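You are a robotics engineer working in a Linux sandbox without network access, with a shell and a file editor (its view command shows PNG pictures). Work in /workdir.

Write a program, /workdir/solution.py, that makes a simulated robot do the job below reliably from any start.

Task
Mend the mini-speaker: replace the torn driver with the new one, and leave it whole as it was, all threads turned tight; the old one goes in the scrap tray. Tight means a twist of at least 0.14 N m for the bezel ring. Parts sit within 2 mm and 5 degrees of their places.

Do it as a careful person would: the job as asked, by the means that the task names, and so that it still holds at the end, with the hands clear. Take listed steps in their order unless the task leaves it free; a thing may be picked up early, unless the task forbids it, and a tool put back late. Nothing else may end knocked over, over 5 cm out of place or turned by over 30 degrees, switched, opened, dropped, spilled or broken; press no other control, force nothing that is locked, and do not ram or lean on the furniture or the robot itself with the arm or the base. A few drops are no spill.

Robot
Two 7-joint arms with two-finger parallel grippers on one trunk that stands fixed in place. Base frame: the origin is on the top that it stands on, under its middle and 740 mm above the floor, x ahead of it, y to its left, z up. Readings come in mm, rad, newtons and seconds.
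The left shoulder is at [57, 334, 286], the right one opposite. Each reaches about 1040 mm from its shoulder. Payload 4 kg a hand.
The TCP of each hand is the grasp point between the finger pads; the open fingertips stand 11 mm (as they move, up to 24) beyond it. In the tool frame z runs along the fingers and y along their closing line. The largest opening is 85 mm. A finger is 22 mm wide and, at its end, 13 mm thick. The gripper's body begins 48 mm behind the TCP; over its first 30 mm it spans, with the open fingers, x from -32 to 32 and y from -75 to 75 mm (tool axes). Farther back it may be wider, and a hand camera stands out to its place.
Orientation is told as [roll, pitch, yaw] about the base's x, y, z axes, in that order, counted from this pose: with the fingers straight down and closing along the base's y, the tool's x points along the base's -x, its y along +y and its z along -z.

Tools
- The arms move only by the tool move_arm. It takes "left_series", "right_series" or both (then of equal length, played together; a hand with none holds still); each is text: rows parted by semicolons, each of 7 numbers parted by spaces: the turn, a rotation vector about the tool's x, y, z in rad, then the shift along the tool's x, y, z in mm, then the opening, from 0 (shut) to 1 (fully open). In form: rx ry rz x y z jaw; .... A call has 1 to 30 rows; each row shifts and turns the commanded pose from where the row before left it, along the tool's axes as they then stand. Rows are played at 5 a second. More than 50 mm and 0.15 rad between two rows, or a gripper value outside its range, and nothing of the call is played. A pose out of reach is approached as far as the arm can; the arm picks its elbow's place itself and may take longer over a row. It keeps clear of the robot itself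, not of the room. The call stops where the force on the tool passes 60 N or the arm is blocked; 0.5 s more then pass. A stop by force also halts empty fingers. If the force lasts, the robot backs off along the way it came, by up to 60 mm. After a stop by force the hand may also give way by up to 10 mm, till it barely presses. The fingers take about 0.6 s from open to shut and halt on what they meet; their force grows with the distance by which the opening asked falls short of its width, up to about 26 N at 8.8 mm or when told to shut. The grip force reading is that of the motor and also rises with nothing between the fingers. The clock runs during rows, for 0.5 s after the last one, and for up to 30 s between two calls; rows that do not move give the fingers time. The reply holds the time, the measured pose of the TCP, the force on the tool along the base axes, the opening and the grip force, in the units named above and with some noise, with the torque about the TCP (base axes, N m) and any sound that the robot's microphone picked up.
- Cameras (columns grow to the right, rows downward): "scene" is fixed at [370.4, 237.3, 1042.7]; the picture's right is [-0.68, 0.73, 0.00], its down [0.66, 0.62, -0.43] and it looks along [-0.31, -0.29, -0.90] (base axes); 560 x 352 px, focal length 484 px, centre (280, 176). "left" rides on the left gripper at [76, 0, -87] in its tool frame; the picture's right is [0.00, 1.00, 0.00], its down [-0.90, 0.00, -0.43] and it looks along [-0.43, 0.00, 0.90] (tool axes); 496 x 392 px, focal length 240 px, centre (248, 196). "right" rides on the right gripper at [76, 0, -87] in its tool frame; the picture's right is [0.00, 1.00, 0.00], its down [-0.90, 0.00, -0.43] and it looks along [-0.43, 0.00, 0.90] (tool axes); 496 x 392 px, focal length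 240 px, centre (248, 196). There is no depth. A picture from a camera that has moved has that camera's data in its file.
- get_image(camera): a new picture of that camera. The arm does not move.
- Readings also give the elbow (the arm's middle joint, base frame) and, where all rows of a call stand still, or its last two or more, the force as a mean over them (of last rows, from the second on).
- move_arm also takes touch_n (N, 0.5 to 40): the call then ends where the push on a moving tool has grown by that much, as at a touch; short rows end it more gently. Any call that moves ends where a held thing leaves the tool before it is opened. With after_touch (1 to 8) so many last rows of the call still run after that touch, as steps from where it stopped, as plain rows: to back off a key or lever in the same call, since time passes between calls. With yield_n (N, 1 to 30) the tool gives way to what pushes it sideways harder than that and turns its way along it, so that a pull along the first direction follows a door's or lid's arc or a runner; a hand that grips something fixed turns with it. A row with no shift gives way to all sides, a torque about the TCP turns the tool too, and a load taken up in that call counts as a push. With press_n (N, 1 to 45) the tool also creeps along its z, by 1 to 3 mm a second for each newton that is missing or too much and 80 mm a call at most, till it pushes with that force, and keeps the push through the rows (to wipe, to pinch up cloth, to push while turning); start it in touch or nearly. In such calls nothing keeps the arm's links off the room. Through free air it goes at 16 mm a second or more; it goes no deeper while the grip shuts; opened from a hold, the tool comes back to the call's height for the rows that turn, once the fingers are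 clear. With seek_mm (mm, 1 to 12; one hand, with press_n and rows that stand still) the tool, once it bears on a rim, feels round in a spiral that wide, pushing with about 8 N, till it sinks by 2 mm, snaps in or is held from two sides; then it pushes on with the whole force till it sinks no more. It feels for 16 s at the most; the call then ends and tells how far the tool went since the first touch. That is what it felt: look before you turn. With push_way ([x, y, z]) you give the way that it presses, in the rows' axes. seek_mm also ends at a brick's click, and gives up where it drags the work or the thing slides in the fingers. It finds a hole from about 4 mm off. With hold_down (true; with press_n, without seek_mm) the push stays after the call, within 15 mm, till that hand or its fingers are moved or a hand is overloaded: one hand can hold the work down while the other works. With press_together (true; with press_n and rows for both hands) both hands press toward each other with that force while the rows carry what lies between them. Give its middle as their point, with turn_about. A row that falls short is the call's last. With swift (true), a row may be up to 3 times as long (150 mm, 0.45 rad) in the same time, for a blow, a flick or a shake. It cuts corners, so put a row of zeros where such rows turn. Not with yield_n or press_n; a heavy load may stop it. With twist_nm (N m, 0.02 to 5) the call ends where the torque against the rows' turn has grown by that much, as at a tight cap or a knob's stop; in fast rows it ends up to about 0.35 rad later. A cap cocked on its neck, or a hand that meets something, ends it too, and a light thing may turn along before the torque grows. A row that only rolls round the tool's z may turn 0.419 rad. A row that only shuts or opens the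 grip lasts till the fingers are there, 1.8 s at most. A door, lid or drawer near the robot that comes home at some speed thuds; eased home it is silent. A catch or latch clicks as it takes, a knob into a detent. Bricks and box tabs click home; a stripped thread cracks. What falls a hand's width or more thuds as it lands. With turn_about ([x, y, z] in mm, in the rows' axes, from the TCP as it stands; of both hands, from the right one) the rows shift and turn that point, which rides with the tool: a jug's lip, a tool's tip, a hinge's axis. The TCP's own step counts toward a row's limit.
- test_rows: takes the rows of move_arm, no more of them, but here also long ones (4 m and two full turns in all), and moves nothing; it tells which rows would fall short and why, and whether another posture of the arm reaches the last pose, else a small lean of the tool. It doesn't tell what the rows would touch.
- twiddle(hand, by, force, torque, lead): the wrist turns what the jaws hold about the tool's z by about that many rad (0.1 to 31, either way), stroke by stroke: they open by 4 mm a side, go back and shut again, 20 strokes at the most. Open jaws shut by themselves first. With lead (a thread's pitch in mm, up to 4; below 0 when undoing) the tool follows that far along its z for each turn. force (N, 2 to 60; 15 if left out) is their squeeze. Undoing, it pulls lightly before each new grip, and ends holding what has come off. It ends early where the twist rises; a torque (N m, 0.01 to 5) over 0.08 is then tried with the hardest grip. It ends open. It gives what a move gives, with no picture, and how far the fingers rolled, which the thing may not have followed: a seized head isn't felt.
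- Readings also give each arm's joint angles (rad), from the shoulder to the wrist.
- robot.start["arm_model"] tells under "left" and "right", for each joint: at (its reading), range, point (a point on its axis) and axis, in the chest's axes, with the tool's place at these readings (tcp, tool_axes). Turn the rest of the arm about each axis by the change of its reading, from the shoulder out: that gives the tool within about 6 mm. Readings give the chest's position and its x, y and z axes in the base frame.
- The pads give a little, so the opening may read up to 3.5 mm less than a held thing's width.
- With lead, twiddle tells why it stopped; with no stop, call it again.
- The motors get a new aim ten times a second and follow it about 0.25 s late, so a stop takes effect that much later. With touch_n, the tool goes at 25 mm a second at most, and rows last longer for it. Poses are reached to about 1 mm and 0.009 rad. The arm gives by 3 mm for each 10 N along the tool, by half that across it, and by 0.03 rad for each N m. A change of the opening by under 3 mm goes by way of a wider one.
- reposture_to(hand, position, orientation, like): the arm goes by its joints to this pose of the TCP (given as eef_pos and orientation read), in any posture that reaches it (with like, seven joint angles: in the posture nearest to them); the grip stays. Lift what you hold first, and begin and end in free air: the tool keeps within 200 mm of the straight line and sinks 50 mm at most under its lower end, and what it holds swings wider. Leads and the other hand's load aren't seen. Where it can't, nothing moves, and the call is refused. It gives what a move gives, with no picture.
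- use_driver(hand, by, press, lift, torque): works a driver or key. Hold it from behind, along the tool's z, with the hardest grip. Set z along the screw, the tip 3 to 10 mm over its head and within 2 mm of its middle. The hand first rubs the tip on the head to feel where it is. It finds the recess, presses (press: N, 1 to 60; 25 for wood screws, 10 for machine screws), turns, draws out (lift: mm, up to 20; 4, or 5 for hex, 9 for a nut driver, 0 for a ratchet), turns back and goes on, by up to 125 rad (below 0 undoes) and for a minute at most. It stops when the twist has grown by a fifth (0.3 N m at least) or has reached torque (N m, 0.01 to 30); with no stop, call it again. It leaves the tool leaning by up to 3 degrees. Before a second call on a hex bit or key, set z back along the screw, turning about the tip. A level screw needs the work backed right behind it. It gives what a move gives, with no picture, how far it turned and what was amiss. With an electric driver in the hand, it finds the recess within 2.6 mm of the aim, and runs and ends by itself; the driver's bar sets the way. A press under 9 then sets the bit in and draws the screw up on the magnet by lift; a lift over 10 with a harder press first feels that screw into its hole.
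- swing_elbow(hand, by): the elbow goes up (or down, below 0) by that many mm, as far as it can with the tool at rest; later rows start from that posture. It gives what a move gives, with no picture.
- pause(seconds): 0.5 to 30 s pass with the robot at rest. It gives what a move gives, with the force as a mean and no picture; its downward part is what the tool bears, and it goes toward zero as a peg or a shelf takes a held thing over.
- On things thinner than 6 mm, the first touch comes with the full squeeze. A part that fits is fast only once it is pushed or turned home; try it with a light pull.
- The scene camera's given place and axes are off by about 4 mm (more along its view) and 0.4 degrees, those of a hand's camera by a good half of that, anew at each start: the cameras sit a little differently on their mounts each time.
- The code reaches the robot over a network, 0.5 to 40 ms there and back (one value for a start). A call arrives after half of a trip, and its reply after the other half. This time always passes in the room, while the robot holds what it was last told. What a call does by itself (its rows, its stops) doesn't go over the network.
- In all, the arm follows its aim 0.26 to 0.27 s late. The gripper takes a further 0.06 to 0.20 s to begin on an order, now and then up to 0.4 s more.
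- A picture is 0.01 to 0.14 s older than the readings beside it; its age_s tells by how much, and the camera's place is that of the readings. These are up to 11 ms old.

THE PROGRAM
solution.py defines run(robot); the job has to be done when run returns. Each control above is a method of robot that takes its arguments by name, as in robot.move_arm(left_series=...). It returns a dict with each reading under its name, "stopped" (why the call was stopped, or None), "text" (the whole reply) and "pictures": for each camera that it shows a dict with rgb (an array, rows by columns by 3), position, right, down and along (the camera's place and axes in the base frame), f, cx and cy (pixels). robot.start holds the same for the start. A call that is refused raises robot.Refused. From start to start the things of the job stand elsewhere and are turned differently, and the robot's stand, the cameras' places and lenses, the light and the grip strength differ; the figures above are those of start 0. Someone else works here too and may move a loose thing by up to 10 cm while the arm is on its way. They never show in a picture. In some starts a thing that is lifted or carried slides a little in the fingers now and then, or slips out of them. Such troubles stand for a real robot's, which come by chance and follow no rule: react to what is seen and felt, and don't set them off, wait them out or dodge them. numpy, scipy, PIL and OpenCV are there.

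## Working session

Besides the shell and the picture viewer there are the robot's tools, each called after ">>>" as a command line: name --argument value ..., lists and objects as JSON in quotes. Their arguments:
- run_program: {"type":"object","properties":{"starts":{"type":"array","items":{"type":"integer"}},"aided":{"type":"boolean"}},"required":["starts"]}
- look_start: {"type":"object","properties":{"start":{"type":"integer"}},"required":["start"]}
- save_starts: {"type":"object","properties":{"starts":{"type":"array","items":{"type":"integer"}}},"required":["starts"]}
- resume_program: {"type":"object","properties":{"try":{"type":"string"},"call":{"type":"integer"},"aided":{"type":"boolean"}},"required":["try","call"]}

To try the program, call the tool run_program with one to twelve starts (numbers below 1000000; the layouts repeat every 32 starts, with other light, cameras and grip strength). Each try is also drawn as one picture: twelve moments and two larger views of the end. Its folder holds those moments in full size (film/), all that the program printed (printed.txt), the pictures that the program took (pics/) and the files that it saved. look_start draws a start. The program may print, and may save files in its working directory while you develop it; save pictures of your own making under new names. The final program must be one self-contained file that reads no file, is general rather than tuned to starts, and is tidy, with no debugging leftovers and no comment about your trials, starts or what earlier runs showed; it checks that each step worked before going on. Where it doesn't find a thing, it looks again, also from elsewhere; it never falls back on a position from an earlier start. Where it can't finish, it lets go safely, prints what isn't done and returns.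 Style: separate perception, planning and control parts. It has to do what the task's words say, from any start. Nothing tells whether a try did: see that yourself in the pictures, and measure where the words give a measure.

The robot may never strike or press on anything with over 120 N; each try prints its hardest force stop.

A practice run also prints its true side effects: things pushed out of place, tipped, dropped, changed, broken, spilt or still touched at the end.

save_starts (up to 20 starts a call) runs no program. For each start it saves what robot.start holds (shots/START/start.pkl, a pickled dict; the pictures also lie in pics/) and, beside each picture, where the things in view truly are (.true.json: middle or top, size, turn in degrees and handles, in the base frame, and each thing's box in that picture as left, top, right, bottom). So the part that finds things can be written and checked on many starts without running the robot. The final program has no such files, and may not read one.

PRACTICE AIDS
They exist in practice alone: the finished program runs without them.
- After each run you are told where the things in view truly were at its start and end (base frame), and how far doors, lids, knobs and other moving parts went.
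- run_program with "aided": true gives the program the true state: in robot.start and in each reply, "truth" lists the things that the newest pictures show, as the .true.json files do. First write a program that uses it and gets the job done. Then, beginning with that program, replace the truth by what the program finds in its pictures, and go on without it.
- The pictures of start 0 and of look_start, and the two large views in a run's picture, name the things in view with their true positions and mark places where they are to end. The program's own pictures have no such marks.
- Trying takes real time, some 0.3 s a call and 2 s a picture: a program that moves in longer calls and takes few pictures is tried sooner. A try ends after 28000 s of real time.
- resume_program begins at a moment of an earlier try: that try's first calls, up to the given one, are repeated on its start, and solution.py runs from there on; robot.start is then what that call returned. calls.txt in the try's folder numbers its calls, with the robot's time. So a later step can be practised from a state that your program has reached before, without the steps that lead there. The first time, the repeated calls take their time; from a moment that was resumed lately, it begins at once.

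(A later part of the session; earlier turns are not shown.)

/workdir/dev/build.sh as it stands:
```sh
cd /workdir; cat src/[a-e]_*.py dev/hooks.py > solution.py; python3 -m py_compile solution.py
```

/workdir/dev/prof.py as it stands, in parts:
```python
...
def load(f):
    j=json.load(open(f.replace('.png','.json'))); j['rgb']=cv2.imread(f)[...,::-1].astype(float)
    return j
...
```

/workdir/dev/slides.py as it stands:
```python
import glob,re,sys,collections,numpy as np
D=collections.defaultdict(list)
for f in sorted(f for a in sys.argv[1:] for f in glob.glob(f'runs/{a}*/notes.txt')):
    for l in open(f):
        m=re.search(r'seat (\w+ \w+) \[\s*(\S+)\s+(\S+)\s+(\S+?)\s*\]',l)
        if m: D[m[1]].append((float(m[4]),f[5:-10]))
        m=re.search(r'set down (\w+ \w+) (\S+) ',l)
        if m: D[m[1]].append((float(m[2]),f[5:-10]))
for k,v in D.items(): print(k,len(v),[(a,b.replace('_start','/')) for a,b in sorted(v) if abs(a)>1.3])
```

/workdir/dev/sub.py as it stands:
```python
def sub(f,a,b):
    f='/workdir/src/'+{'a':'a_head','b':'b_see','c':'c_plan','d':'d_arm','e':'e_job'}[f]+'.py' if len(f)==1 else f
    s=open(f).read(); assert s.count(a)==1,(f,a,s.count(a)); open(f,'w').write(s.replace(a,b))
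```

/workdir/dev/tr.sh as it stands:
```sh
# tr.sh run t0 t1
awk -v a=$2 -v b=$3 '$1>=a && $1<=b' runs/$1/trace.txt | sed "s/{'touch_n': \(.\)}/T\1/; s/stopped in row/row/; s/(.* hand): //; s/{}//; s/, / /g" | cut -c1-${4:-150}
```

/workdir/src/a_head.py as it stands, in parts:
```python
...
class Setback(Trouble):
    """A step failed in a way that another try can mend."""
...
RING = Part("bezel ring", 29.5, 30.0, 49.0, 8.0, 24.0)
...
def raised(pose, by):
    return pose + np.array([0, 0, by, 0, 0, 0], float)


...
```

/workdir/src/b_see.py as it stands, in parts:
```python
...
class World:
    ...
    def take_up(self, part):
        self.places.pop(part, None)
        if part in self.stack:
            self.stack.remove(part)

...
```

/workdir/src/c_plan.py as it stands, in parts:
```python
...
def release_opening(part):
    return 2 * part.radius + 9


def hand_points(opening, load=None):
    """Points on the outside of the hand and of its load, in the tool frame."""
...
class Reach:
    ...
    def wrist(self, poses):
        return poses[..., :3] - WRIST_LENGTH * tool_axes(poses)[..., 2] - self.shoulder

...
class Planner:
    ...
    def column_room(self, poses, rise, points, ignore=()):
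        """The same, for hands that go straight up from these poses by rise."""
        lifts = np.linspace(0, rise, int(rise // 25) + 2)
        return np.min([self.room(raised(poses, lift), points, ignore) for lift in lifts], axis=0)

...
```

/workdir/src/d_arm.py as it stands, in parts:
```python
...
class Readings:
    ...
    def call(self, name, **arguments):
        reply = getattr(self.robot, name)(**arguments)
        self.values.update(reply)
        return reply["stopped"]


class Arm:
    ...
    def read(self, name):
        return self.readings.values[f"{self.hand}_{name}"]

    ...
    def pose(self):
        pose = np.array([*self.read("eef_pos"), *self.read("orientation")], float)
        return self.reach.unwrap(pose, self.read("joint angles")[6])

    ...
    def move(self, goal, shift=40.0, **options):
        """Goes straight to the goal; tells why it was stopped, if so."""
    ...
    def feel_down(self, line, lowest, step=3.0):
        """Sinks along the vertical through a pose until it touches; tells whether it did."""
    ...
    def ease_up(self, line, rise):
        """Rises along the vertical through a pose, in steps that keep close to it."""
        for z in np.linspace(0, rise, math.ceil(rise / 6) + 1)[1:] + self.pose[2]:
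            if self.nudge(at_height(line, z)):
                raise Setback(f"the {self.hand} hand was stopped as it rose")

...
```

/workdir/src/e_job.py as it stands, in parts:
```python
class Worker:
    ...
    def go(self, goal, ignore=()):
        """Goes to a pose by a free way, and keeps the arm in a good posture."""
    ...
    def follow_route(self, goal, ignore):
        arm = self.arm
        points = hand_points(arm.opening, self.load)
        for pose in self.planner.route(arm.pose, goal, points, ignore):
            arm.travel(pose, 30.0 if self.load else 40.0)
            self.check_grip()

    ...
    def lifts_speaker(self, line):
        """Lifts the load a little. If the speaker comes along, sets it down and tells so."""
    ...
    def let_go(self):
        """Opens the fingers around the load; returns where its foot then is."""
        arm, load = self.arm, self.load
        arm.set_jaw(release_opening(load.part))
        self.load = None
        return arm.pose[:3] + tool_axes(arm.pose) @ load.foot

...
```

View /workdir/runs/043_start20/film.png

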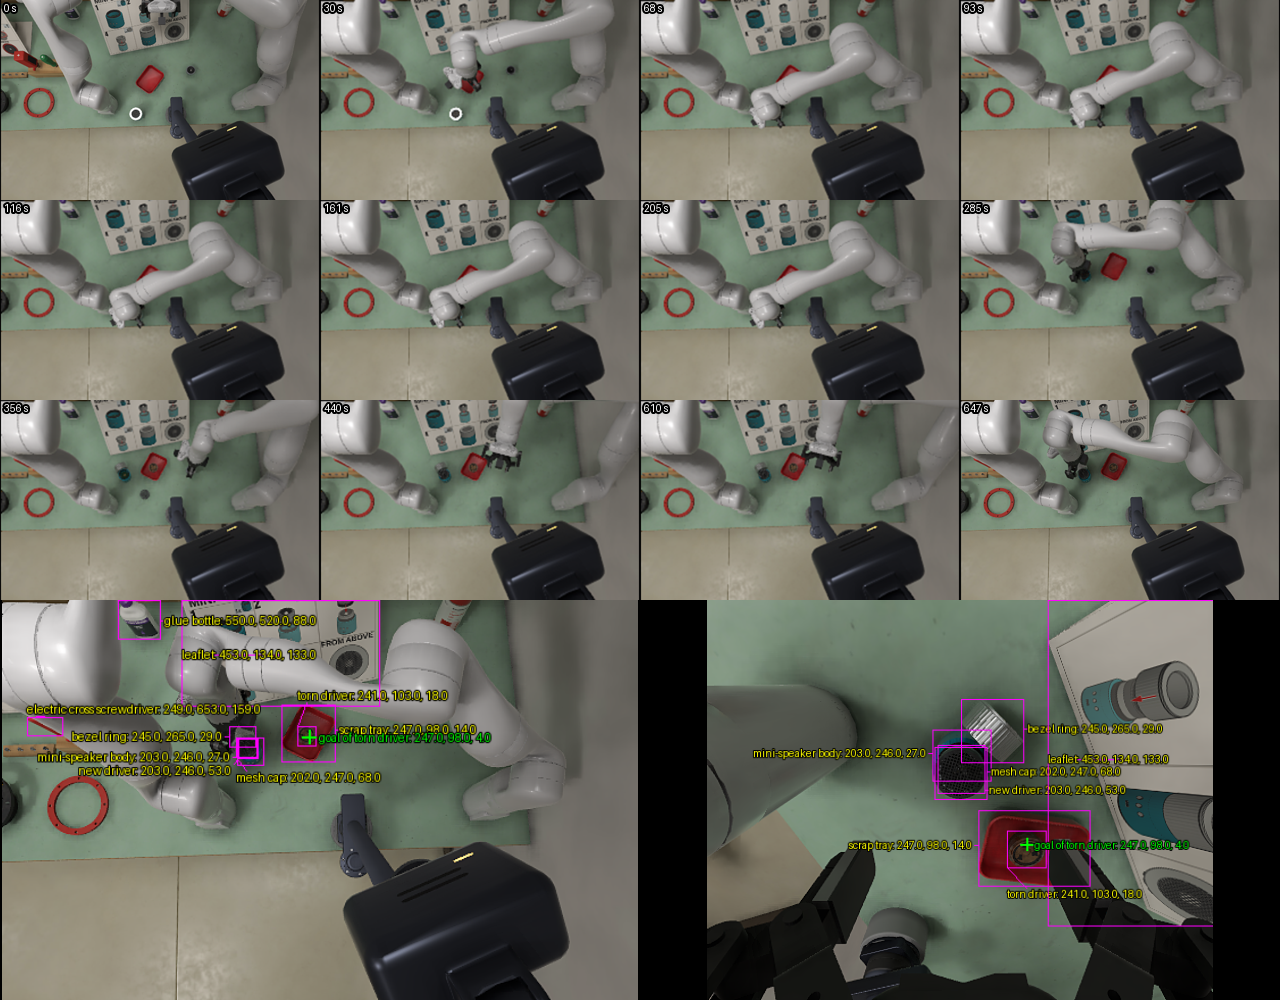

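```bash
cd /workdir; sh dev/tr.sh 043_start20 195 242 230; grep -e turned -e gauge runs/043_start20/notes.txt | cut -c1-150 | tail -20
```

```text
195.1 r [4.4 192.1 115.2] [-0.002 0.004 -1.046] F [0.7 0.0 -0.1] M 0.01 w 43.1 el 596 q [ 1.4  0.7 -0.4  1.5  0.3  1.   0.2]   
196.3 r [4.4 192.1 115.1] [-0.002 0.002 -1.046] F [-0.2 -0.1 0.4] M -0.02 w 43.1 el 596 q [ 1.4  0.7 -0.4  1.5  0.3  1.   0.2]   
197.3 r [5.4 192.4 109.1] [-0.002 0.002 -1.046] F [-0.2 -0.5 -0.1] M -0.01 w 43.1 el 596 q [ 1.4  0.8 -0.4  1.5  0.3  1.   0.2] T3  
198.2 r [4.7 192.5 105.3] [0.005 -0.003 -1.045] F [-0.4 -0.7 0.2] M 0.01 w 43.1 el 593 q [ 1.4  0.8 -0.4  1.5  0.4  1.   0.1] T3  
198.9 r [4.7 192.0 104.2] [0.005 -0.001 -1.045] F [-0.4 -0.2 -0.1] M 0.03 w 43.1 el 593 q [ 1.4  0.8 -0.4  1.5  0.4  1.   0.1] T3  
199.7 r [4.1 191.3 101.2] [-0.002 0.002 -1.046] F [0.2 -0.2 0.7] M -0.03 w 43.1 el 594 q [ 1.4  0.8 -0.4  1.5  0.4  0.9  0.1] T3  
200.6 r [4.3 191.5 101.0] [-0.002 0.002 -1.046] F [0.8 0.4 -0.8] M -0.02 w 43.1 el 594 q [ 1.4  0.8 -0.4  1.5  0.4  0.9  0.1] T3 row 1 the force on the tool changed by as much as was a 
201.8 r [4.4 192.3 100.7] [0.0 0.004 -1.046] F [1.5 -2.6 10.8] M 0.0 w 43.3 el 591 q [ 1.4  0.8 -0.4  1.5  0.4  0.9  0.1]   
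202.5 r [4.4 192.2 100.7] [0.0 0.005 -1.045] F [0.9 -2.5 11.4] M 0.0 w 43.5 el 594 q [ 1.4  0.8 -0.4  1.5  0.4  0.9  0.1]   
203.2 r [4.4 192.3 100.6] [0.0 0.005 -1.045] F [-0.1 -3.5 14.1] M -0.01 w 43.5 el 594 q [ 1.4  0.8 -0.4  1.5  0.4  0.9  0.1]   
204.0 r [4.2 192.2 100.6] [0.002 0.007 -1.045] F [-0.1 -2.3 13.9] M 0.03 w 43.5 el 594 q [ 1.4  0.8 -0.4  1.5  0.4  0.9  0.1]   
204.7 r [4.2 192.2 100.6] [0.002 0.007 -1.045] F [0.6 -1.4 13.6] M 0.0 w 43.5 el 594 q [ 1.4  0.8 -0.4  1.5  0.4  0.9  0.1]   
206.6 r [3.9 191.2 100.6] [0.005 -0.003 0.22] F [1.2 -0.2 14.6] M -0.02 w 43.5 el 569 q [ 1.3  0.8 -0.7  1.5  0.6  1.   1.2]   
207.8 r [3.9 191.5 100.8] [0.002 -0.002 0.222] F [-0.3 0.4 6.6] M -0.01 w 43.1 el 568 q [ 1.3  0.8 -0.7  1.5  0.6  1.   1.2]   
208.5 r [4.0 190.9 100.9] [0.004 -0.002 0.222] F [-0.4 1.3 4.9] M -0.01 w 43.1 el 568 q [ 1.3  0.8 -0.7  1.5  0.6  1.   1.2]   
209.8 r [4.5 189.9 112.2] [0.0 -0.002 0.22] F [0.5 0.2 -0.1] M 0.0 w 43.0 el 571 q [ 1.3  0.8 -0.7  1.5  0.6  1.1  1.2]   
210.9 r [4.5 189.8 112.1] [0.0 -0.002 0.229] F [-0.1 -0.1 0.7] M 0.02 w 74.8 el 572 q [ 1.3  0.8 -0.8  1.5  0.6  1.1  1.2]   
211.8 r [5.0 191.8 125.5] [-0.002 -0.002 0.351] F [0.6 -0.5 -0.1] M -0.02 w 74.8 el 572 q [ 1.2  0.8 -0.8  1.5  0.6  1.1  1.3]   
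212.5 r [4.5 192.1 125.5] [0.0 -0.002 0.349] F [-0.2 -0.3 0.4] M 0.01 w 74.8 el 570 q [ 1.2  0.8 -0.8  1.5  0.6  1.1  1.3]   
213.7 r [4.6 192.2 126.9] [0.0 -0.002 0.349] F [-0.7 -0.6 0.0] M 0.02 w 74.8 el 573 q [ 1.2  0.8 -0.8  1.5  0.6  1.1  1.3]   
216.1 r [3.9 191.5 79.0] [0.003 0.007 0.349] F [-0.1 -0.1 -0.7] M -0.01 w 74.8 el 551 q [ 1.3  0.9 -0.8  1.5  0.7  1.   1.3] T5  
216.9 r [3.8 192.5 77.1] [0.003 0.007 0.349] F [-1.6 -0.3 0.6] M 0.02 w 74.8 el 552 q [ 1.3  0.9 -0.7  1.5  0.7  1.   1.3] T4  
217.6 r [3.1 192.5 74.5] [0.0 0.0 0.349] F [-0.9 0.4 -0.2] M 0.03 w 74.8 el 553 q [ 1.3  0.9 -0.7  1.5  0.7  1.   1.3] T4  
218.3 r [4.9 192.4 77.0] [0.0 -0.002 0.349] F [0.0 0.1 0.0] M 0.02 w 74.8 el 553 q [ 1.3  0.9 -0.7  1.5  0.7  1.   1.3] T4  
219.1 r [4.7 192.4 75.8] [0.0 -0.002 0.349] F [-0.5 0.3 0.1] M 0.0 w 74.8 el 551 q [ 1.3  0.9 -0.7  1.5  0.7  1.   1.3] T4  
220.5 r [4.7 192.3 75.8] [0.0 -0.002 0.349] F [0.7 -1.2 -0.7] M 0.03 w 59.1 el 551 q [ 1.3  0.9 -0.7  1.5  0.7  1.   1.3]   
221.4 r [4.8 192.2 82.5] [0.0 -0.002 0.349] F [0.0 0.0 -0.4] M -0.01 w 59.1 el 554 q [ 1.3  0.9 -0.8  1.5  0.7  1.   1.3]   
222.2 r [4.7 192.2 82.3] [0.0 -0.002 0.349] F [-0.6 -0.2 0.0] M -0.01 w 59.1 el 554 q [ 1.3  0.9 -0.8  1.5  0.7  1.   1.3]   
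222.9 r [4.6 192.2 82.3] [0.0 -0.002 0.349] F [0.8 0.5 -0.9] M -0.03 w 59.1 el 554 q [ 1.3  0.9 -0.8  1.5  0.7  1.   1.3]   
223.6 r [4.6 192.2 82.3] [0.0 -0.002 0.349] F [0.0 -0.6 -1.0] M 0.0 w 59.1 el 557 q [ 1.3  0.9 -0.8  1.5  0.7  1.   1.3]   
224.4 r [4.6 192.2 82.3] [0.0 -0.002 0.349] F [-0.2 0.0 0.3] M 0.02 w 59.1 el 557 q [ 1.3  0.9 -0.8  1.5  0.7  1.   1.3]   
225.1 r [4.6 192.2 82.3] [0.0 -0.002 0.349] F [-0.7 0.0 0.5] M -0.02 w 59.1 el 557 q [ 1.3  0.9 -0.8  1.5  0.7  1.   1.3]   
225.8 r [4.6 192.2 82.3] [0.0 -0.002 0.349] F [-0.5 -0.6 -0.1] M 0.02 w 59.1 el 557 q [ 1.3  0.9 -0.8  1.5  0.7  1.   1.3]   
226.6 r [4.6 192.2 82.3] [0.0 -0.002 0.349] F [-0.1 0.2 -0.3] M 0.02 w 59.1 el 557 q [ 1.3  0.9 -0.8  1.5  0.7  1.   1.3]   
227.3 r [4.6 192.2 82.3] [0.0 -0.002 0.349] F [0.5 -0.4 -0.1] M 0.0 w 59.1 el 557 q [ 1.3  0.9 -0.8  1.5  0.7  1.   1.3]   
228.2 r [4.6 192.1 88.0] [0.0 -0.002 0.349] F [-0.1 0.6 0.8] M -0.02 w 59.1 el 556 q [ 1.3  0.9 -0.8  1.5  0.7  1.   1.3]   
229.2 r [4.9 192.0 92.7] [-0.002 -0.002 0.349] F [0.7 0.5 -2.7] M -0.02 w 58.4 el 558 q [ 1.3  0.9 -0.8  1.5  0.7  1.   1.3]   
230.1 r [4.6 192.5 98.5] [0.002 0.007 0.349] F [-0.4 0.4 -2.2] M 0.0 w 58.4 el 559 q [ 1.2  0.9 -0.8  1.5  0.7  1.   1.3]   
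231.0 r [4.5 192.8 105.4] [0.002 0.007 0.349] F [-0.6 0.3 -2.3] M 0.03 w 58.4 el 563 q [ 1.2  0.9 -0.8  1.5  0.6  1.1  1.3]   
232.2 r [5.0 191.9 112.6] [0.002 0.007 0.349] F [0.3 -0.4 -2.5] M 0.0 w 58.4 el 567 q [ 1.2  0.8 -0.8  1.5  0.6  1.1  1.3]   
233.9 r [139.9 119.5 113.9] [-0.007 0.0 0.349] F [-0.1 -0.3 -2.4] M 0.01 w 58.4 el 599 q [ 0.9  0.7 -0.8  1.7  0.6  1.   1.5]   
235.8 r [229.3 250.8 111.9] [0.0 -0.004 0.35] F [-0.1 0.7 -1.9] M 0.01 w 58.4 el 518 q [ 1.   1.  -0.8  1.1  0.7  1.2  1.8]   
236.9 r [231.1 254.3 64.5] [0.007 -0.01 0.347] F [0.5 -1.4 21.9] M 0.0 w 58.4 el 497 q [ 1.   1.1 -0.7  1.2  0.7  1.1  1.8]   
237.6 r [231.2 254.3 64.0] [0.007 -0.012 0.346] F [-1.3 -1.3 46.0] M 0.01 w 58.4 el 499 q [ 1.   1.1 -0.7  1.2  0.7  1.1  1.8]   
238.5 r [231.3 253.9 64.1] [0.005 -0.014 0.346] F [-0.9 -1.2 2.6] M -0.01 w 58.4 el 496 q [ 1.   1.1 -0.7  1.2  0.7  1.1  1.8]  row 1 the force on the tool passed its limit at 67 N (t stops so far: 1 the hardest at 67 N
240.3 r [230.6 253.5 150.6] [0.009 -0.014 0.347] F [-0.4 0.3 0.5] M 0.02 w 57.8 el 533 q [ 1.   1.  -0.8  1.1  0.6  1.3  1.8]   stops so far: 1 the hardest at 67 N
241.0 r [230.7 253.1 149.7] [0.007 -0.014 0.347] F [0.3 -0.4 0.0] M -0.01 w 57.8 el 534 q [ 1.   1.  -0.8  1.1  0.6  1.3  1.8]   stops so far: 1 the hardest at 67 N
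  66.4 gauge 12.60 12.60 0.00
  75.2 turned 1.30 False -0.03 11.30 1.27 [-0.1, -4.3, 37.7] 46.80
  80.9 turned 0.91 False 0.01 10.40 2.20 [0.0, 0.3, 0.0] 42.80
  97.8 gauge 10.40 10.09 2.20
 100.8 turned 2.26 False -0.02 8.13 4.45 [1.3, -0.9, 15.0] 44.00
 118.6 gauge 8.13 7.57 4.43
 121.5 turned 2.27 False -0.03 5.86 6.68 [-0.8, -2.8, 14.3] 43.70
 140.1 gauge 5.86 5.90 6.68
 143.0 turned 2.26 False -0.05 3.60 8.90 [-0.5, -4.8, 14.8] 43.90
 161.7 gauge 3.60 3.38 8.90
 165.3 turned 2.26 False -0.02 1.34 11.15 [0.2, -0.2, 13.4] 43.60
 182.7 gauge 1.34 1.29 11.17
 187.1 turned 2.26 False -0.04 -0.93 13.40 [0.6, -0.4, 15.7] 44.10
 204.7 gauge -0.93 -0.39 13.39
 206.6 turned 1.27 False -0.02 -2.19 14.63 [1.2, -0.2, 14.6] 43.50
```

```bash
cd /workdir; sh dev/tr.sh 043_start20 420 438 330; sh dev/tr.sh 043_start20 455 464 330; grep -v -e turned -e gauge runs/043_start46/notes.txt | cut -c1-200 | sed -n '/fit the new/,/fit the bezel/p'; grep -v -e turned -e gauge runs/043_start54/notes.txt | cut -c1-200 | sed -n '/fit the mesh/,/fit the bezel/p'
```

```text
420.5 r [201.3 247.3 137.1] [0.0 0.0 -2.095] F [0.3 0.1 -0.4] M 0.02 w 57.5 el 570 q [ 1.2  0.8 -0.2  1.2  0.2  1.2 -0.4]   stops so far: 1 the hardest at 67 N
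421.2 r [201.6 247.3 136.9] [0.0 0.0 -2.096] F [-0.9 -0.5 0.0] M -0.01 w 57.5 el 570 q [ 1.2  0.8 -0.2  1.2  0.2  1.2 -0.4]   stops so far: 1 the hardest at 67 N
427.4 r [250.7 108.8 316.6] [-0.002 0.497 -0.298] F [0.8 0.1 0.0] M -0.01 w 57.5 el 610 q [ 0.4  0.7 -1.   1.2  0.1  1.5  1.6]   stops so far: 1 the hardest at 67 N
428.1 r [250.6 108.9 316.4] [-0.004 0.497 -0.3] F [-0.5 -0.3 -0.1] M 0.01 w 57.5 el 609 q [ 0.4  0.7 -1.   1.2  0.1  1.5  1.6]   stops so far: 1 the hardest at 67 N
432.5 r [249.2 -97.7 313.0] [0.014 0.501 -0.272] F [0.9 -0.2 0.3] M 0.01 w 57.5 el 675 q [-0.3  0.4 -1.1  1.7 -0.1  1.5  2. ]  row 6 the arm was blocked (upper arm on something outsi the right upper arm leant on something up to 50 N / hardest press of base trunk or arm so far: 49 N / stops so far: 2 the hardest at 67 N
433.2 r [249.3 -97.6 313.0] [0.014 0.501 -0.272] F [0.0 -0.2 -0.5] M 0.01 w 57.5 el 675 q [-0.3  0.4 -1.1  1.7 -0.1  1.5  2. ]   hardest press of base trunk or arm so far: 49 N / stops so far: 2 the hardest at 67 N
436.2 r [329.8 1.1 319.9] [-0.007 0.302 -0.305] F [-0.2 0.8 -0.3] M 0.01 w 57.5 el 643 q [ 0.2  0.6 -1.   1.3  0.2  1.5  1.8]   hardest press of base trunk or arm so far: 49 N / stops so far: 2 the hardest at 67 N
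436.9 r [329.7 0.5 319.9] [-0.004 0.3 -0.306] F [0.2 0.0 0.0] M 0.01 w 57.5 el 645 q [ 0.1  0.6 -1.   1.3  0.2  1.5  1.8]   hardest press of base trunk or arm so far: 49 N / stops so far: 2 the hardest at 67 N
456.9 r [249.2 109.4 313.7] [0.002 0.496 -0.302] F [-0.4 0.9 0.0] M 0.02 w 85.0 el 613 q [ 0.4  0.7 -1.   1.2  0.1  1.5  1.6]   hardest press of base trunk or arm so far: 49 N / stops so far: 2 the hardest at 67 N
458.4 r [249.1 109.3 314.2] [0.002 0.496 -0.302] F [0.9 -0.5 0.1] M 0.01 w 85.0 el 612 q [ 0.4  0.7 -1.   1.2  0.1  1.5  1.6]   hardest press of base trunk or arm so far: 49 N / stops so far: 2 the hardest at 67 N
462.8 r [249.1 -103.2 313.8] [0.007 0.503 -0.29] F [0.6 -1.0 -0.3] M 0.01 w 85.0 el 677 q [-0.3  0.4 -1.1  1.7 -0.1  1.5  2.1]  row 6 the arm was blocked (upper arm on something outsi the right upper arm leant on something up to 26 N / hardest press of base trunk or arm so far: 49 N / stops so far: 3 the hardest at 67 N
463.5 r [249.2 -103.0 313.8] [0.007 0.502 -0.288] F [0.4 0.3 -0.4] M -0.02 w 85.0 el 677 q [-0.3  0.4 -1.1  1.7 -0.1  1.5  2.1]   hardest press of base trunk or arm so far: 49 N / stops so far: 3 the hardest at 67 N
 317.0 done fit the new driver
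 323.0 look 26 spea [ 29.8 164.8   0. ] err [-1.2  0.8] mesh [129.9 151.2  -0. ] err [-1.1  1.2] beze [190.  191.3   0. ] err [-1.   1.3] torn [211.   38.8   4. ] err [-0.   0.8]
 332.6 picked mesh cap 47.10
 335.9 look 27 spea [ 30.1 165.7  -0. ] err [-0.9  1.7] torn [205.9  42.3   4. ] err [-5.1  4.3] LOAD mesh 47.1
 343.2 seat mesh cap [0.63 0.15 1.2 ] 0.90 47.10
 348.2 look 28 spea [ 30.  165.3  -0. ] err [-1.   1.3] torn [211.   39.7   4. ] err [-0.   1.7]
 348.2 seated mesh cap [ 0.52  1.27 -1.76] 0.87 0.51
 348.2 done fit the mesh cap
 354.1 look 29 beze [189.4 190.7   0. ] err [-1.6  0.7] torn [208.5  42.2   4. ] err [-2.5  4.2]
 361.8 picked bezel ring 58.40
 365.5 look 30 spea [ 29.5 165.2  -0. ] err [-1.5  1.2] torn [210.3  39.4   4. ] err [-0.7  1.4] tray [199.  42.] LOAD beze 58.4
 376.8 seat bezel ring [-0.06 -0.44  3.3 ] -0.70 58.40
 383.6 weight 0.28
 387.4 TROUBLE the bezel ring does not go into its seat ['run', 'run', 'work', 'bring', 'seat']
 389.2 look 31 spea [ 29.3 165.2  -0. ] err [-0.7  1.2] torn [210.6  39.3   4. ] err [-0.4  1.3] tray [199.  42.] LOAD beze 58.4
 397.1 set down bezel ring 0.30 True
 403.5 look 32 spea [ 29.3 164.6  -0. ] err [-0.7  0.6] torn [210.4  38.9   4. ] err [-0.6  0.9] beze [129.2 150.4  -0. ] err [-0.8  0.4] tray [204.  44.]
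 403.5 done lay the bezel ring aside
 407.1 look 33 spea [ 29.2 164.8  -0. ] err [-0.8  0.8] torn [210.5  39.    4. ] err [-0.5  1. ] beze [129.3 150.7  -0. ] err [-0.7  0.7]
 418.9 picked bezel ring 58.70
 422.2 look 34 spea [ 29.6 165.6  -0. ] err [-0.4  1.6] torn [211.1  39.7   4. ] err [0.1 1.7] tray [200.  26.] LOAD beze 58.7
 438.7 seat bezel ring [ 0.15 -0.03  3.7 ] -0.50 58.70
 445.5 weight 0.26
 449.4 TROUBLE the bezel ring does not go into its seat ['run', 'run', 'work', 'bring', 'seat']
 451.3 look 35 spea [ 29.4 166.   -0. ] err [-0.6  1. ] torn [210.6  39.9   4. ] err [-0.4  1.9] tray [204.  40.] LOAD beze 58.7
 459.3 set down bezel ring -0.10 True
 466.2 look 36 spea [ 29.1 165.1   0. ] err [-0.9  0.1] torn [210.7  39.    4. ] err [-0.3  1. ] beze [138.6 161.4   0. ] err [-1.4  1.4] tray [208.  49.]
 466.2 done lay the bezel ring aside
 470.8 look 37 spea [ 29.4 166.   -0. ] err [-0.6  1. ] torn [210.8  39.9   4. ] err [-0.2  1.9] beze [138.9 162.2   0. ] err [-1.1  2.2] tray [198.  27.]
 479.7 picked mesh cap 47.80
 488.4 set down mesh cap 0.20 True
 493.1 look 38 beze [138.8 160.9  -0. ] err [-1.2  0.9] mesh [218.6 231.1  -0. ] err [-1.4  1.1]
 493.1 done lay the mesh cap aside
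 496.8 look 39 beze [139.  161.1  -0. ] err [-1.   1.1] mesh [218.8 231.3  -0. ] err [-1.2  1.3]
 505.6 picked mesh cap 47.50
 509.6 look 40 spea [ 29.3 165.9  -0. ] err [-0.7  0.9] torn [210.5  39.7   4. ] err [-0.5  1.7] tray [201.  41.] LOAD mesh 47.5
 516.6 seat mesh cap [-0.23 -0.39  1.1 ] -0.20 47.50
 521.1 look 41 spea [ 29.2 166.   -0. ] err [-0.8  1. ] torn [210.7  39.6   4. ] err [-0.3  1.6] beze [138.6 162.1   0. ] err [-1.4  2.1] tray [199.  30.]
 521.1 seated mesh cap [ 0.31  0.99 -1.69] 0.84 0.46
 521.1 done fit the mesh cap
 527.4 look 42 spea [ 30.1 165.3  -0. ] err [0.1 0.3] beze [139.9 161.2   0. ] err [-0.1  1.2]
 539.1 picked bezel ring 58.90
 542.4 look 43 spea [ 30.5 165.6  -0. ] err [0.5 0.6] LOAD beze 58.9
 557.0 seat bezel ring [0.   0.36 0.  ] 0.50 58.90
 563.1 look 44 spea [ 30.6 166.6   2.7] err [0.6 0.6]
 563.1 seated bezel ring [-0.03  0.03 -0.18] 1.00 0.49
 563.1 done fit the bezel ring
 329.5 done fit the mesh cap
 335.7 look 27 beze [149.2 129.8   0. ] err [ 0.2 -0.2]
 346.2 picked bezel ring 58.50
 350.1 look 28 spea [133.4  14.9  -0. ] err [ 0.4 -0.1] torn [  31.6 -154.5    4. ] err [-1.4 -0.5] tray [  32. -159.] LOAD beze 58.5
 366.0 seat bezel ring [ 0.18 -0.04  3.81] 0.40 58.50
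 372.8 weight 0.26
 376.6 TROUBLE the bezel ring does not go into its seat ['run', 'run', 'work', 'bring', 'seat']
 378.6 look 29 spea [134.9  15.7  -0. ] err [-0.1  0.7] torn [  31.2 -154.8    4. ] err [-1.8 -0.8] tray [  32. -161.] LOAD beze 58.5
 386.6 set down bezel ring 0.21 True
 392.9 look 30 beze [120.4 150.7   0. ] err [0.4 0.7]
 392.9 done lay the bezel ring aside
 396.1 look 31 beze [120.2 150.4   0. ] err [0.2 0.4]
 404.0 picked bezel ring 58.10
 407.4 look 32 spea [134.8  15.4  -0. ] err [-0.2  0.4] torn [  30.9 -155.1    4. ] err [-2.1 -1.1] tray [  32. -160.] LOAD beze 58.1
 419.6 seat bezel ring [0.   0.09 0.21] 0.80 58.10
 426.4 look 33 spea [135.4  15.9   3.6] err [ 0.4 -0.1] torn [  30.7 -155.2    4. ] err [-2.3 -1.2] tray [  32. -162.]
 426.4 seated bezel ring [0.05 0.02 0.79] 0.87 0.39
 426.4 done fit the bezel ring
```

```bash
cd /workdir; cat > dev/elb.py <<'EOF'
import sys,glob,re,numpy as np
for f in sorted(f for a in sys.argv[1:] for f in glob.glob(f'/workdir/runs/{a}*/trace.txt')):
    best={}
    for l in open(f):
        m=re.match(r'(\S+) (.) \[(.*?)\] \[(.*?)\].* q \[(.*?)\]',l)
        if not m: continue
        q=np.array(m[5].split(),float); h=m[2]; side=1 if h=='l' else -1
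        t=float(m[1])
        if t<12: continue
        out=-420*np.sin(q[1])*np.sin(q[0])
        if out>best.get(h,(-999,))[0]: best[h]=(round(out),t,m[3],q[:3].tolist())
    print(f.split('/')[-2],{k:v for k,v in best.items()})
EOF
python3 dev/elb.py 041 043 | cut -c1-220
```

```text
041_start18 {'l': (-25, 15.9, '249.3, 112.3, 316.2', [0.3, 0.2, -0.2])}
041_start20 {'r': (-40, 15.4, '252.2, -110.8, 315.9', [0.5, 0.2, 0.0])}
041_start21 {'l': (-25, 15.3, '250.4, 109.7, 313.2', [0.3, 0.2, -0.2])}
041_start23 {'r': (-65, 270.2, '122.1, -88.0, 124.1', [0.9, 0.2, -0.4])}
041_start24 {'r': (-40, 14.9, '251.5, -111.2, 314.0', [0.5, 0.2, 0.1])}
041_start25 {'r': (-40, 14.6, '252.0, -111.5, 315.0', [0.5, 0.2, 0.1])}
041_start26 {'l': (-47, 16.3, '247.4, 107.7, 315.0', [0.6, 0.2, 0.1])}
041_start27 {'l': (-17, 15.6, '248.6, 108.9, 316.4', [0.2, 0.2, -0.4])}
041_start28 {'l': (-89, 496.6, '143.3, -26.8, 200.9', [0.8, 0.3, -0.7])}
041_start29 {'l': (-47, 17.5, '249.1, 112.1, 315.9', [0.6, 0.2, 0.1])}
041_start30 {'l': (-32, 320.0, '248.7, 109.2, 315.6', [0.4, 0.2, -0.1])}
041_start31 {'l': (-17, 16.3, '249.5, 109.6, 315.5', [0.2, 0.2, -0.4])}
043_start2 {'l': (-40, 16.0, '250.7, 108.6, 315.9', [0.5, 0.2, -0.0])}
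043_start20 {'r': (48, 548.4, '248.9, -106.4, 313.4', [-0.3, 0.4, -1.1])}
043_start43 {'l': (-54, 18.5, '250.3, 110.1, 318.7', [0.7, 0.2, 0.3])}
043_start44 {'l': (-25, 17.3, '249.2, 109.4, 314.4', [0.3, 0.2, -0.3])}
043_start45 {'l': (-47, 16.4, '250.1, 111.9, 316.6', [0.6, 0.2, 0.1])}
043_start46 {'r': (-40, 16.0, '248.9, -107.8, 317.1', [0.5, 0.2, -0.0])}
043_start47 {'l': (-40, 16.3, '251.1, 111.9, 316.6', [0.5, 0.2, 0.1])}
043_start48 {'l': (-25, 18.8, '249.9, 110.2, 313.0', [0.3, 0.2, -0.2])}
043_start49 {'l': (-17, 17.3, '249.2, 110.2, 316.5', [0.2, 0.2, -0.4])}
043_start51 {'l': (-47, 16.4, '251.4, 109.8, 316.3', [0.6, 0.2, 0.1])}
043_start54 {'r': (-83, 18.1, '101.2, 7.1, 195.2', [1.5, 0.2, 0.1])}
043_start8 {'l': (-32, 12.3, '248.2, 110.6, 313.4', [0.4, 0.2, -0.1])}
```

```bash
cd /workdir/dev; cat > p6.py <<'EOF'
from sub import sub
sub('d','''    def solids(self):
        pose, elbow''','''    @property
    def elbow_sticks_out(self):
        """Whether the elbow is swung outward although the arm is stretched enough to raise it."""
        stretch = np.linalg.norm(self.reach.wrist(self.pose)[:2])
        return self.read("joint angles")[2] < -0.5 and stretch > 350

    def solids(self):
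        pose, elbow''')
sub('d','''    def nudge(self, goal, **options):''','''    def raise_elbow(self, by):
        self.readings.call("swing_elbow", hand=self.hand, by=by)

    def nudge(self, goal, **options):''')
sub('e','''        self.follow_route(goal, ignore)
        if arm.read("elbow")[2] < 430:
            arm.readings.call("swing_elbow", hand=arm.hand, by=120)
''','''        if goal[2] > self.LOOKOUT_HEIGHT and arm.elbow_sticks_out:
            arm.raise_elbow(200)
        self.follow_route(goal, ignore)
        if arm.read("elbow")[2] < 430:
            arm.raise_elbow(120)
''')
sub('e','''    HOVER = 50.0   # how far over a part the hand stops to look at it
''','''    HOVER = 50.0             # how far over a part the hand stops to look at it
    LOOKOUT_HEIGHT = 250.0   # the hand goes higher only to overlook the table or to wait
''')
sub('e','''        if seated and part is RING and self.lifts_speaker(grip):
            self.let_go()
            world.ring_fast = True
            raise Setback("the ring is still on its thread")
        world.take_up(part)
        arm.ease_up(grip, grip[2] + max(part.lead_in * seated + 4.0, 6.0) - arm.pose[2])
''','''        clear = max(part.lead_in * seated + 4.0, 6.0)
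        if not (seated and part is RING):
            arm.ease_up(grip, clear)
        elif self.lifts_speaker(grip, 6.0) or self.lifts_speaker(grip, clear - 6.0):
            self.let_go()
            world.ring_fast = True
            raise Setback("the ring is still on its thread")
        world.take_up(part)
''')
sub('e','''    def lifts_speaker(self, line):
        """Lifts the load a little. If the speaker comes along, sets it down and tells so."""
        arm, low = self.arm, self.arm.pose[2]
        arm.ease_up(line, 6.0)
''','''    def lifts_speaker(self, line, rise):
        """Lifts the load from a pose. If the speaker comes along, sets it down and tells so."""
        arm = self.arm
        arm.ease_up(line, rise)
''')
sub('e','''        arm.feel_down(line, low - 3.0)
''','''        arm.feel_down(line, line[2] - 3.0)
''')
sub('e','''return self.lifts_speaker(pose)''','''return self.lifts_speaker(pose, 6.0)''')
sub('e','''        self.go(raised(pose, 20.0))
        touched =''','''        self.go(raised(pose, 75.0))
        if arm.move(raised(pose, 20.0), touch_n=5):
            raise Setback(f"the {part.name} met something on its way down")
        touched =''')
sub('c','''self.column_room(poses, 50.0, hand_points(release_opening(load.part), load), ignore)''','''self.column_room(poses, 75.0, hand_points(release_opening(load.part), load), ignore)''')
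EOF
python3 p6.py; cd ..; sh dev/build.sh; python3 dev/slides.py 04 | tail -40; grep -l slipped runs/0[34]*/notes.txt
```

```text
bezel ring 101 [(1.4, '042/3'), (2.8, '041/31'), (3.01, '042/1'), (3.3, '042/9'), (3.3, '043/46'), (3.7, '043/46'), (3.81, '043/54'), (5.5, '043/2'), (6.9, '041/29'), (12.7, '043/54'), (14.01, '042/3'), (17.6, '042/6'), (21.49, '042/8'), (21.7, '042/8'), (21.89, '042/8'), (21.99, '042/8'), (22.09, '042/8'), (22.19, '042/8'), (22.29, '042/8'), (22.39, '042/8'), (22.59, '042/8'), (22.59, '042/8'), (22.99, '042/8'), (23.9, '043/20')]
mesh cap 76 [(-3.5, '043/2'), (-3.0, '041/24'), (-2.9, '041/29'), (-2.5, '041/31'), (-2.2, '042/1'), (-1.4, '042/3'), (1.4, '043/44'), (1.79, '042/6'), (2.32, '042/20'), (2.6, '042/8')]
torn driver 36 [(-1.75, '041/18'), (-1.44, '042/1'), (-1.44, '043/54'), (-1.43, '041/28'), (-1.35, '041/26'), (-1.34, '042/0'), (6.04, '042/5')]
new driver 36 [(1.51, '041/24'), (1.7, '043/48'), (2.31, '043/44'), (2.31, '043/47'), (2.4, '043/51'), (2.5, '043/54'), (2.5, '043/8'), (2.7, '043/43'), (2.7, '043/45'), (2.71, '043/20'), (2.9, '043/2'), (3.0, '043/46'), (3.0, '043/49'), (3.6, '042/3')]
runs/037_start3/notes.txt
runs/042_start2/notes.txt
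runs/042_start20/notes.txt
```

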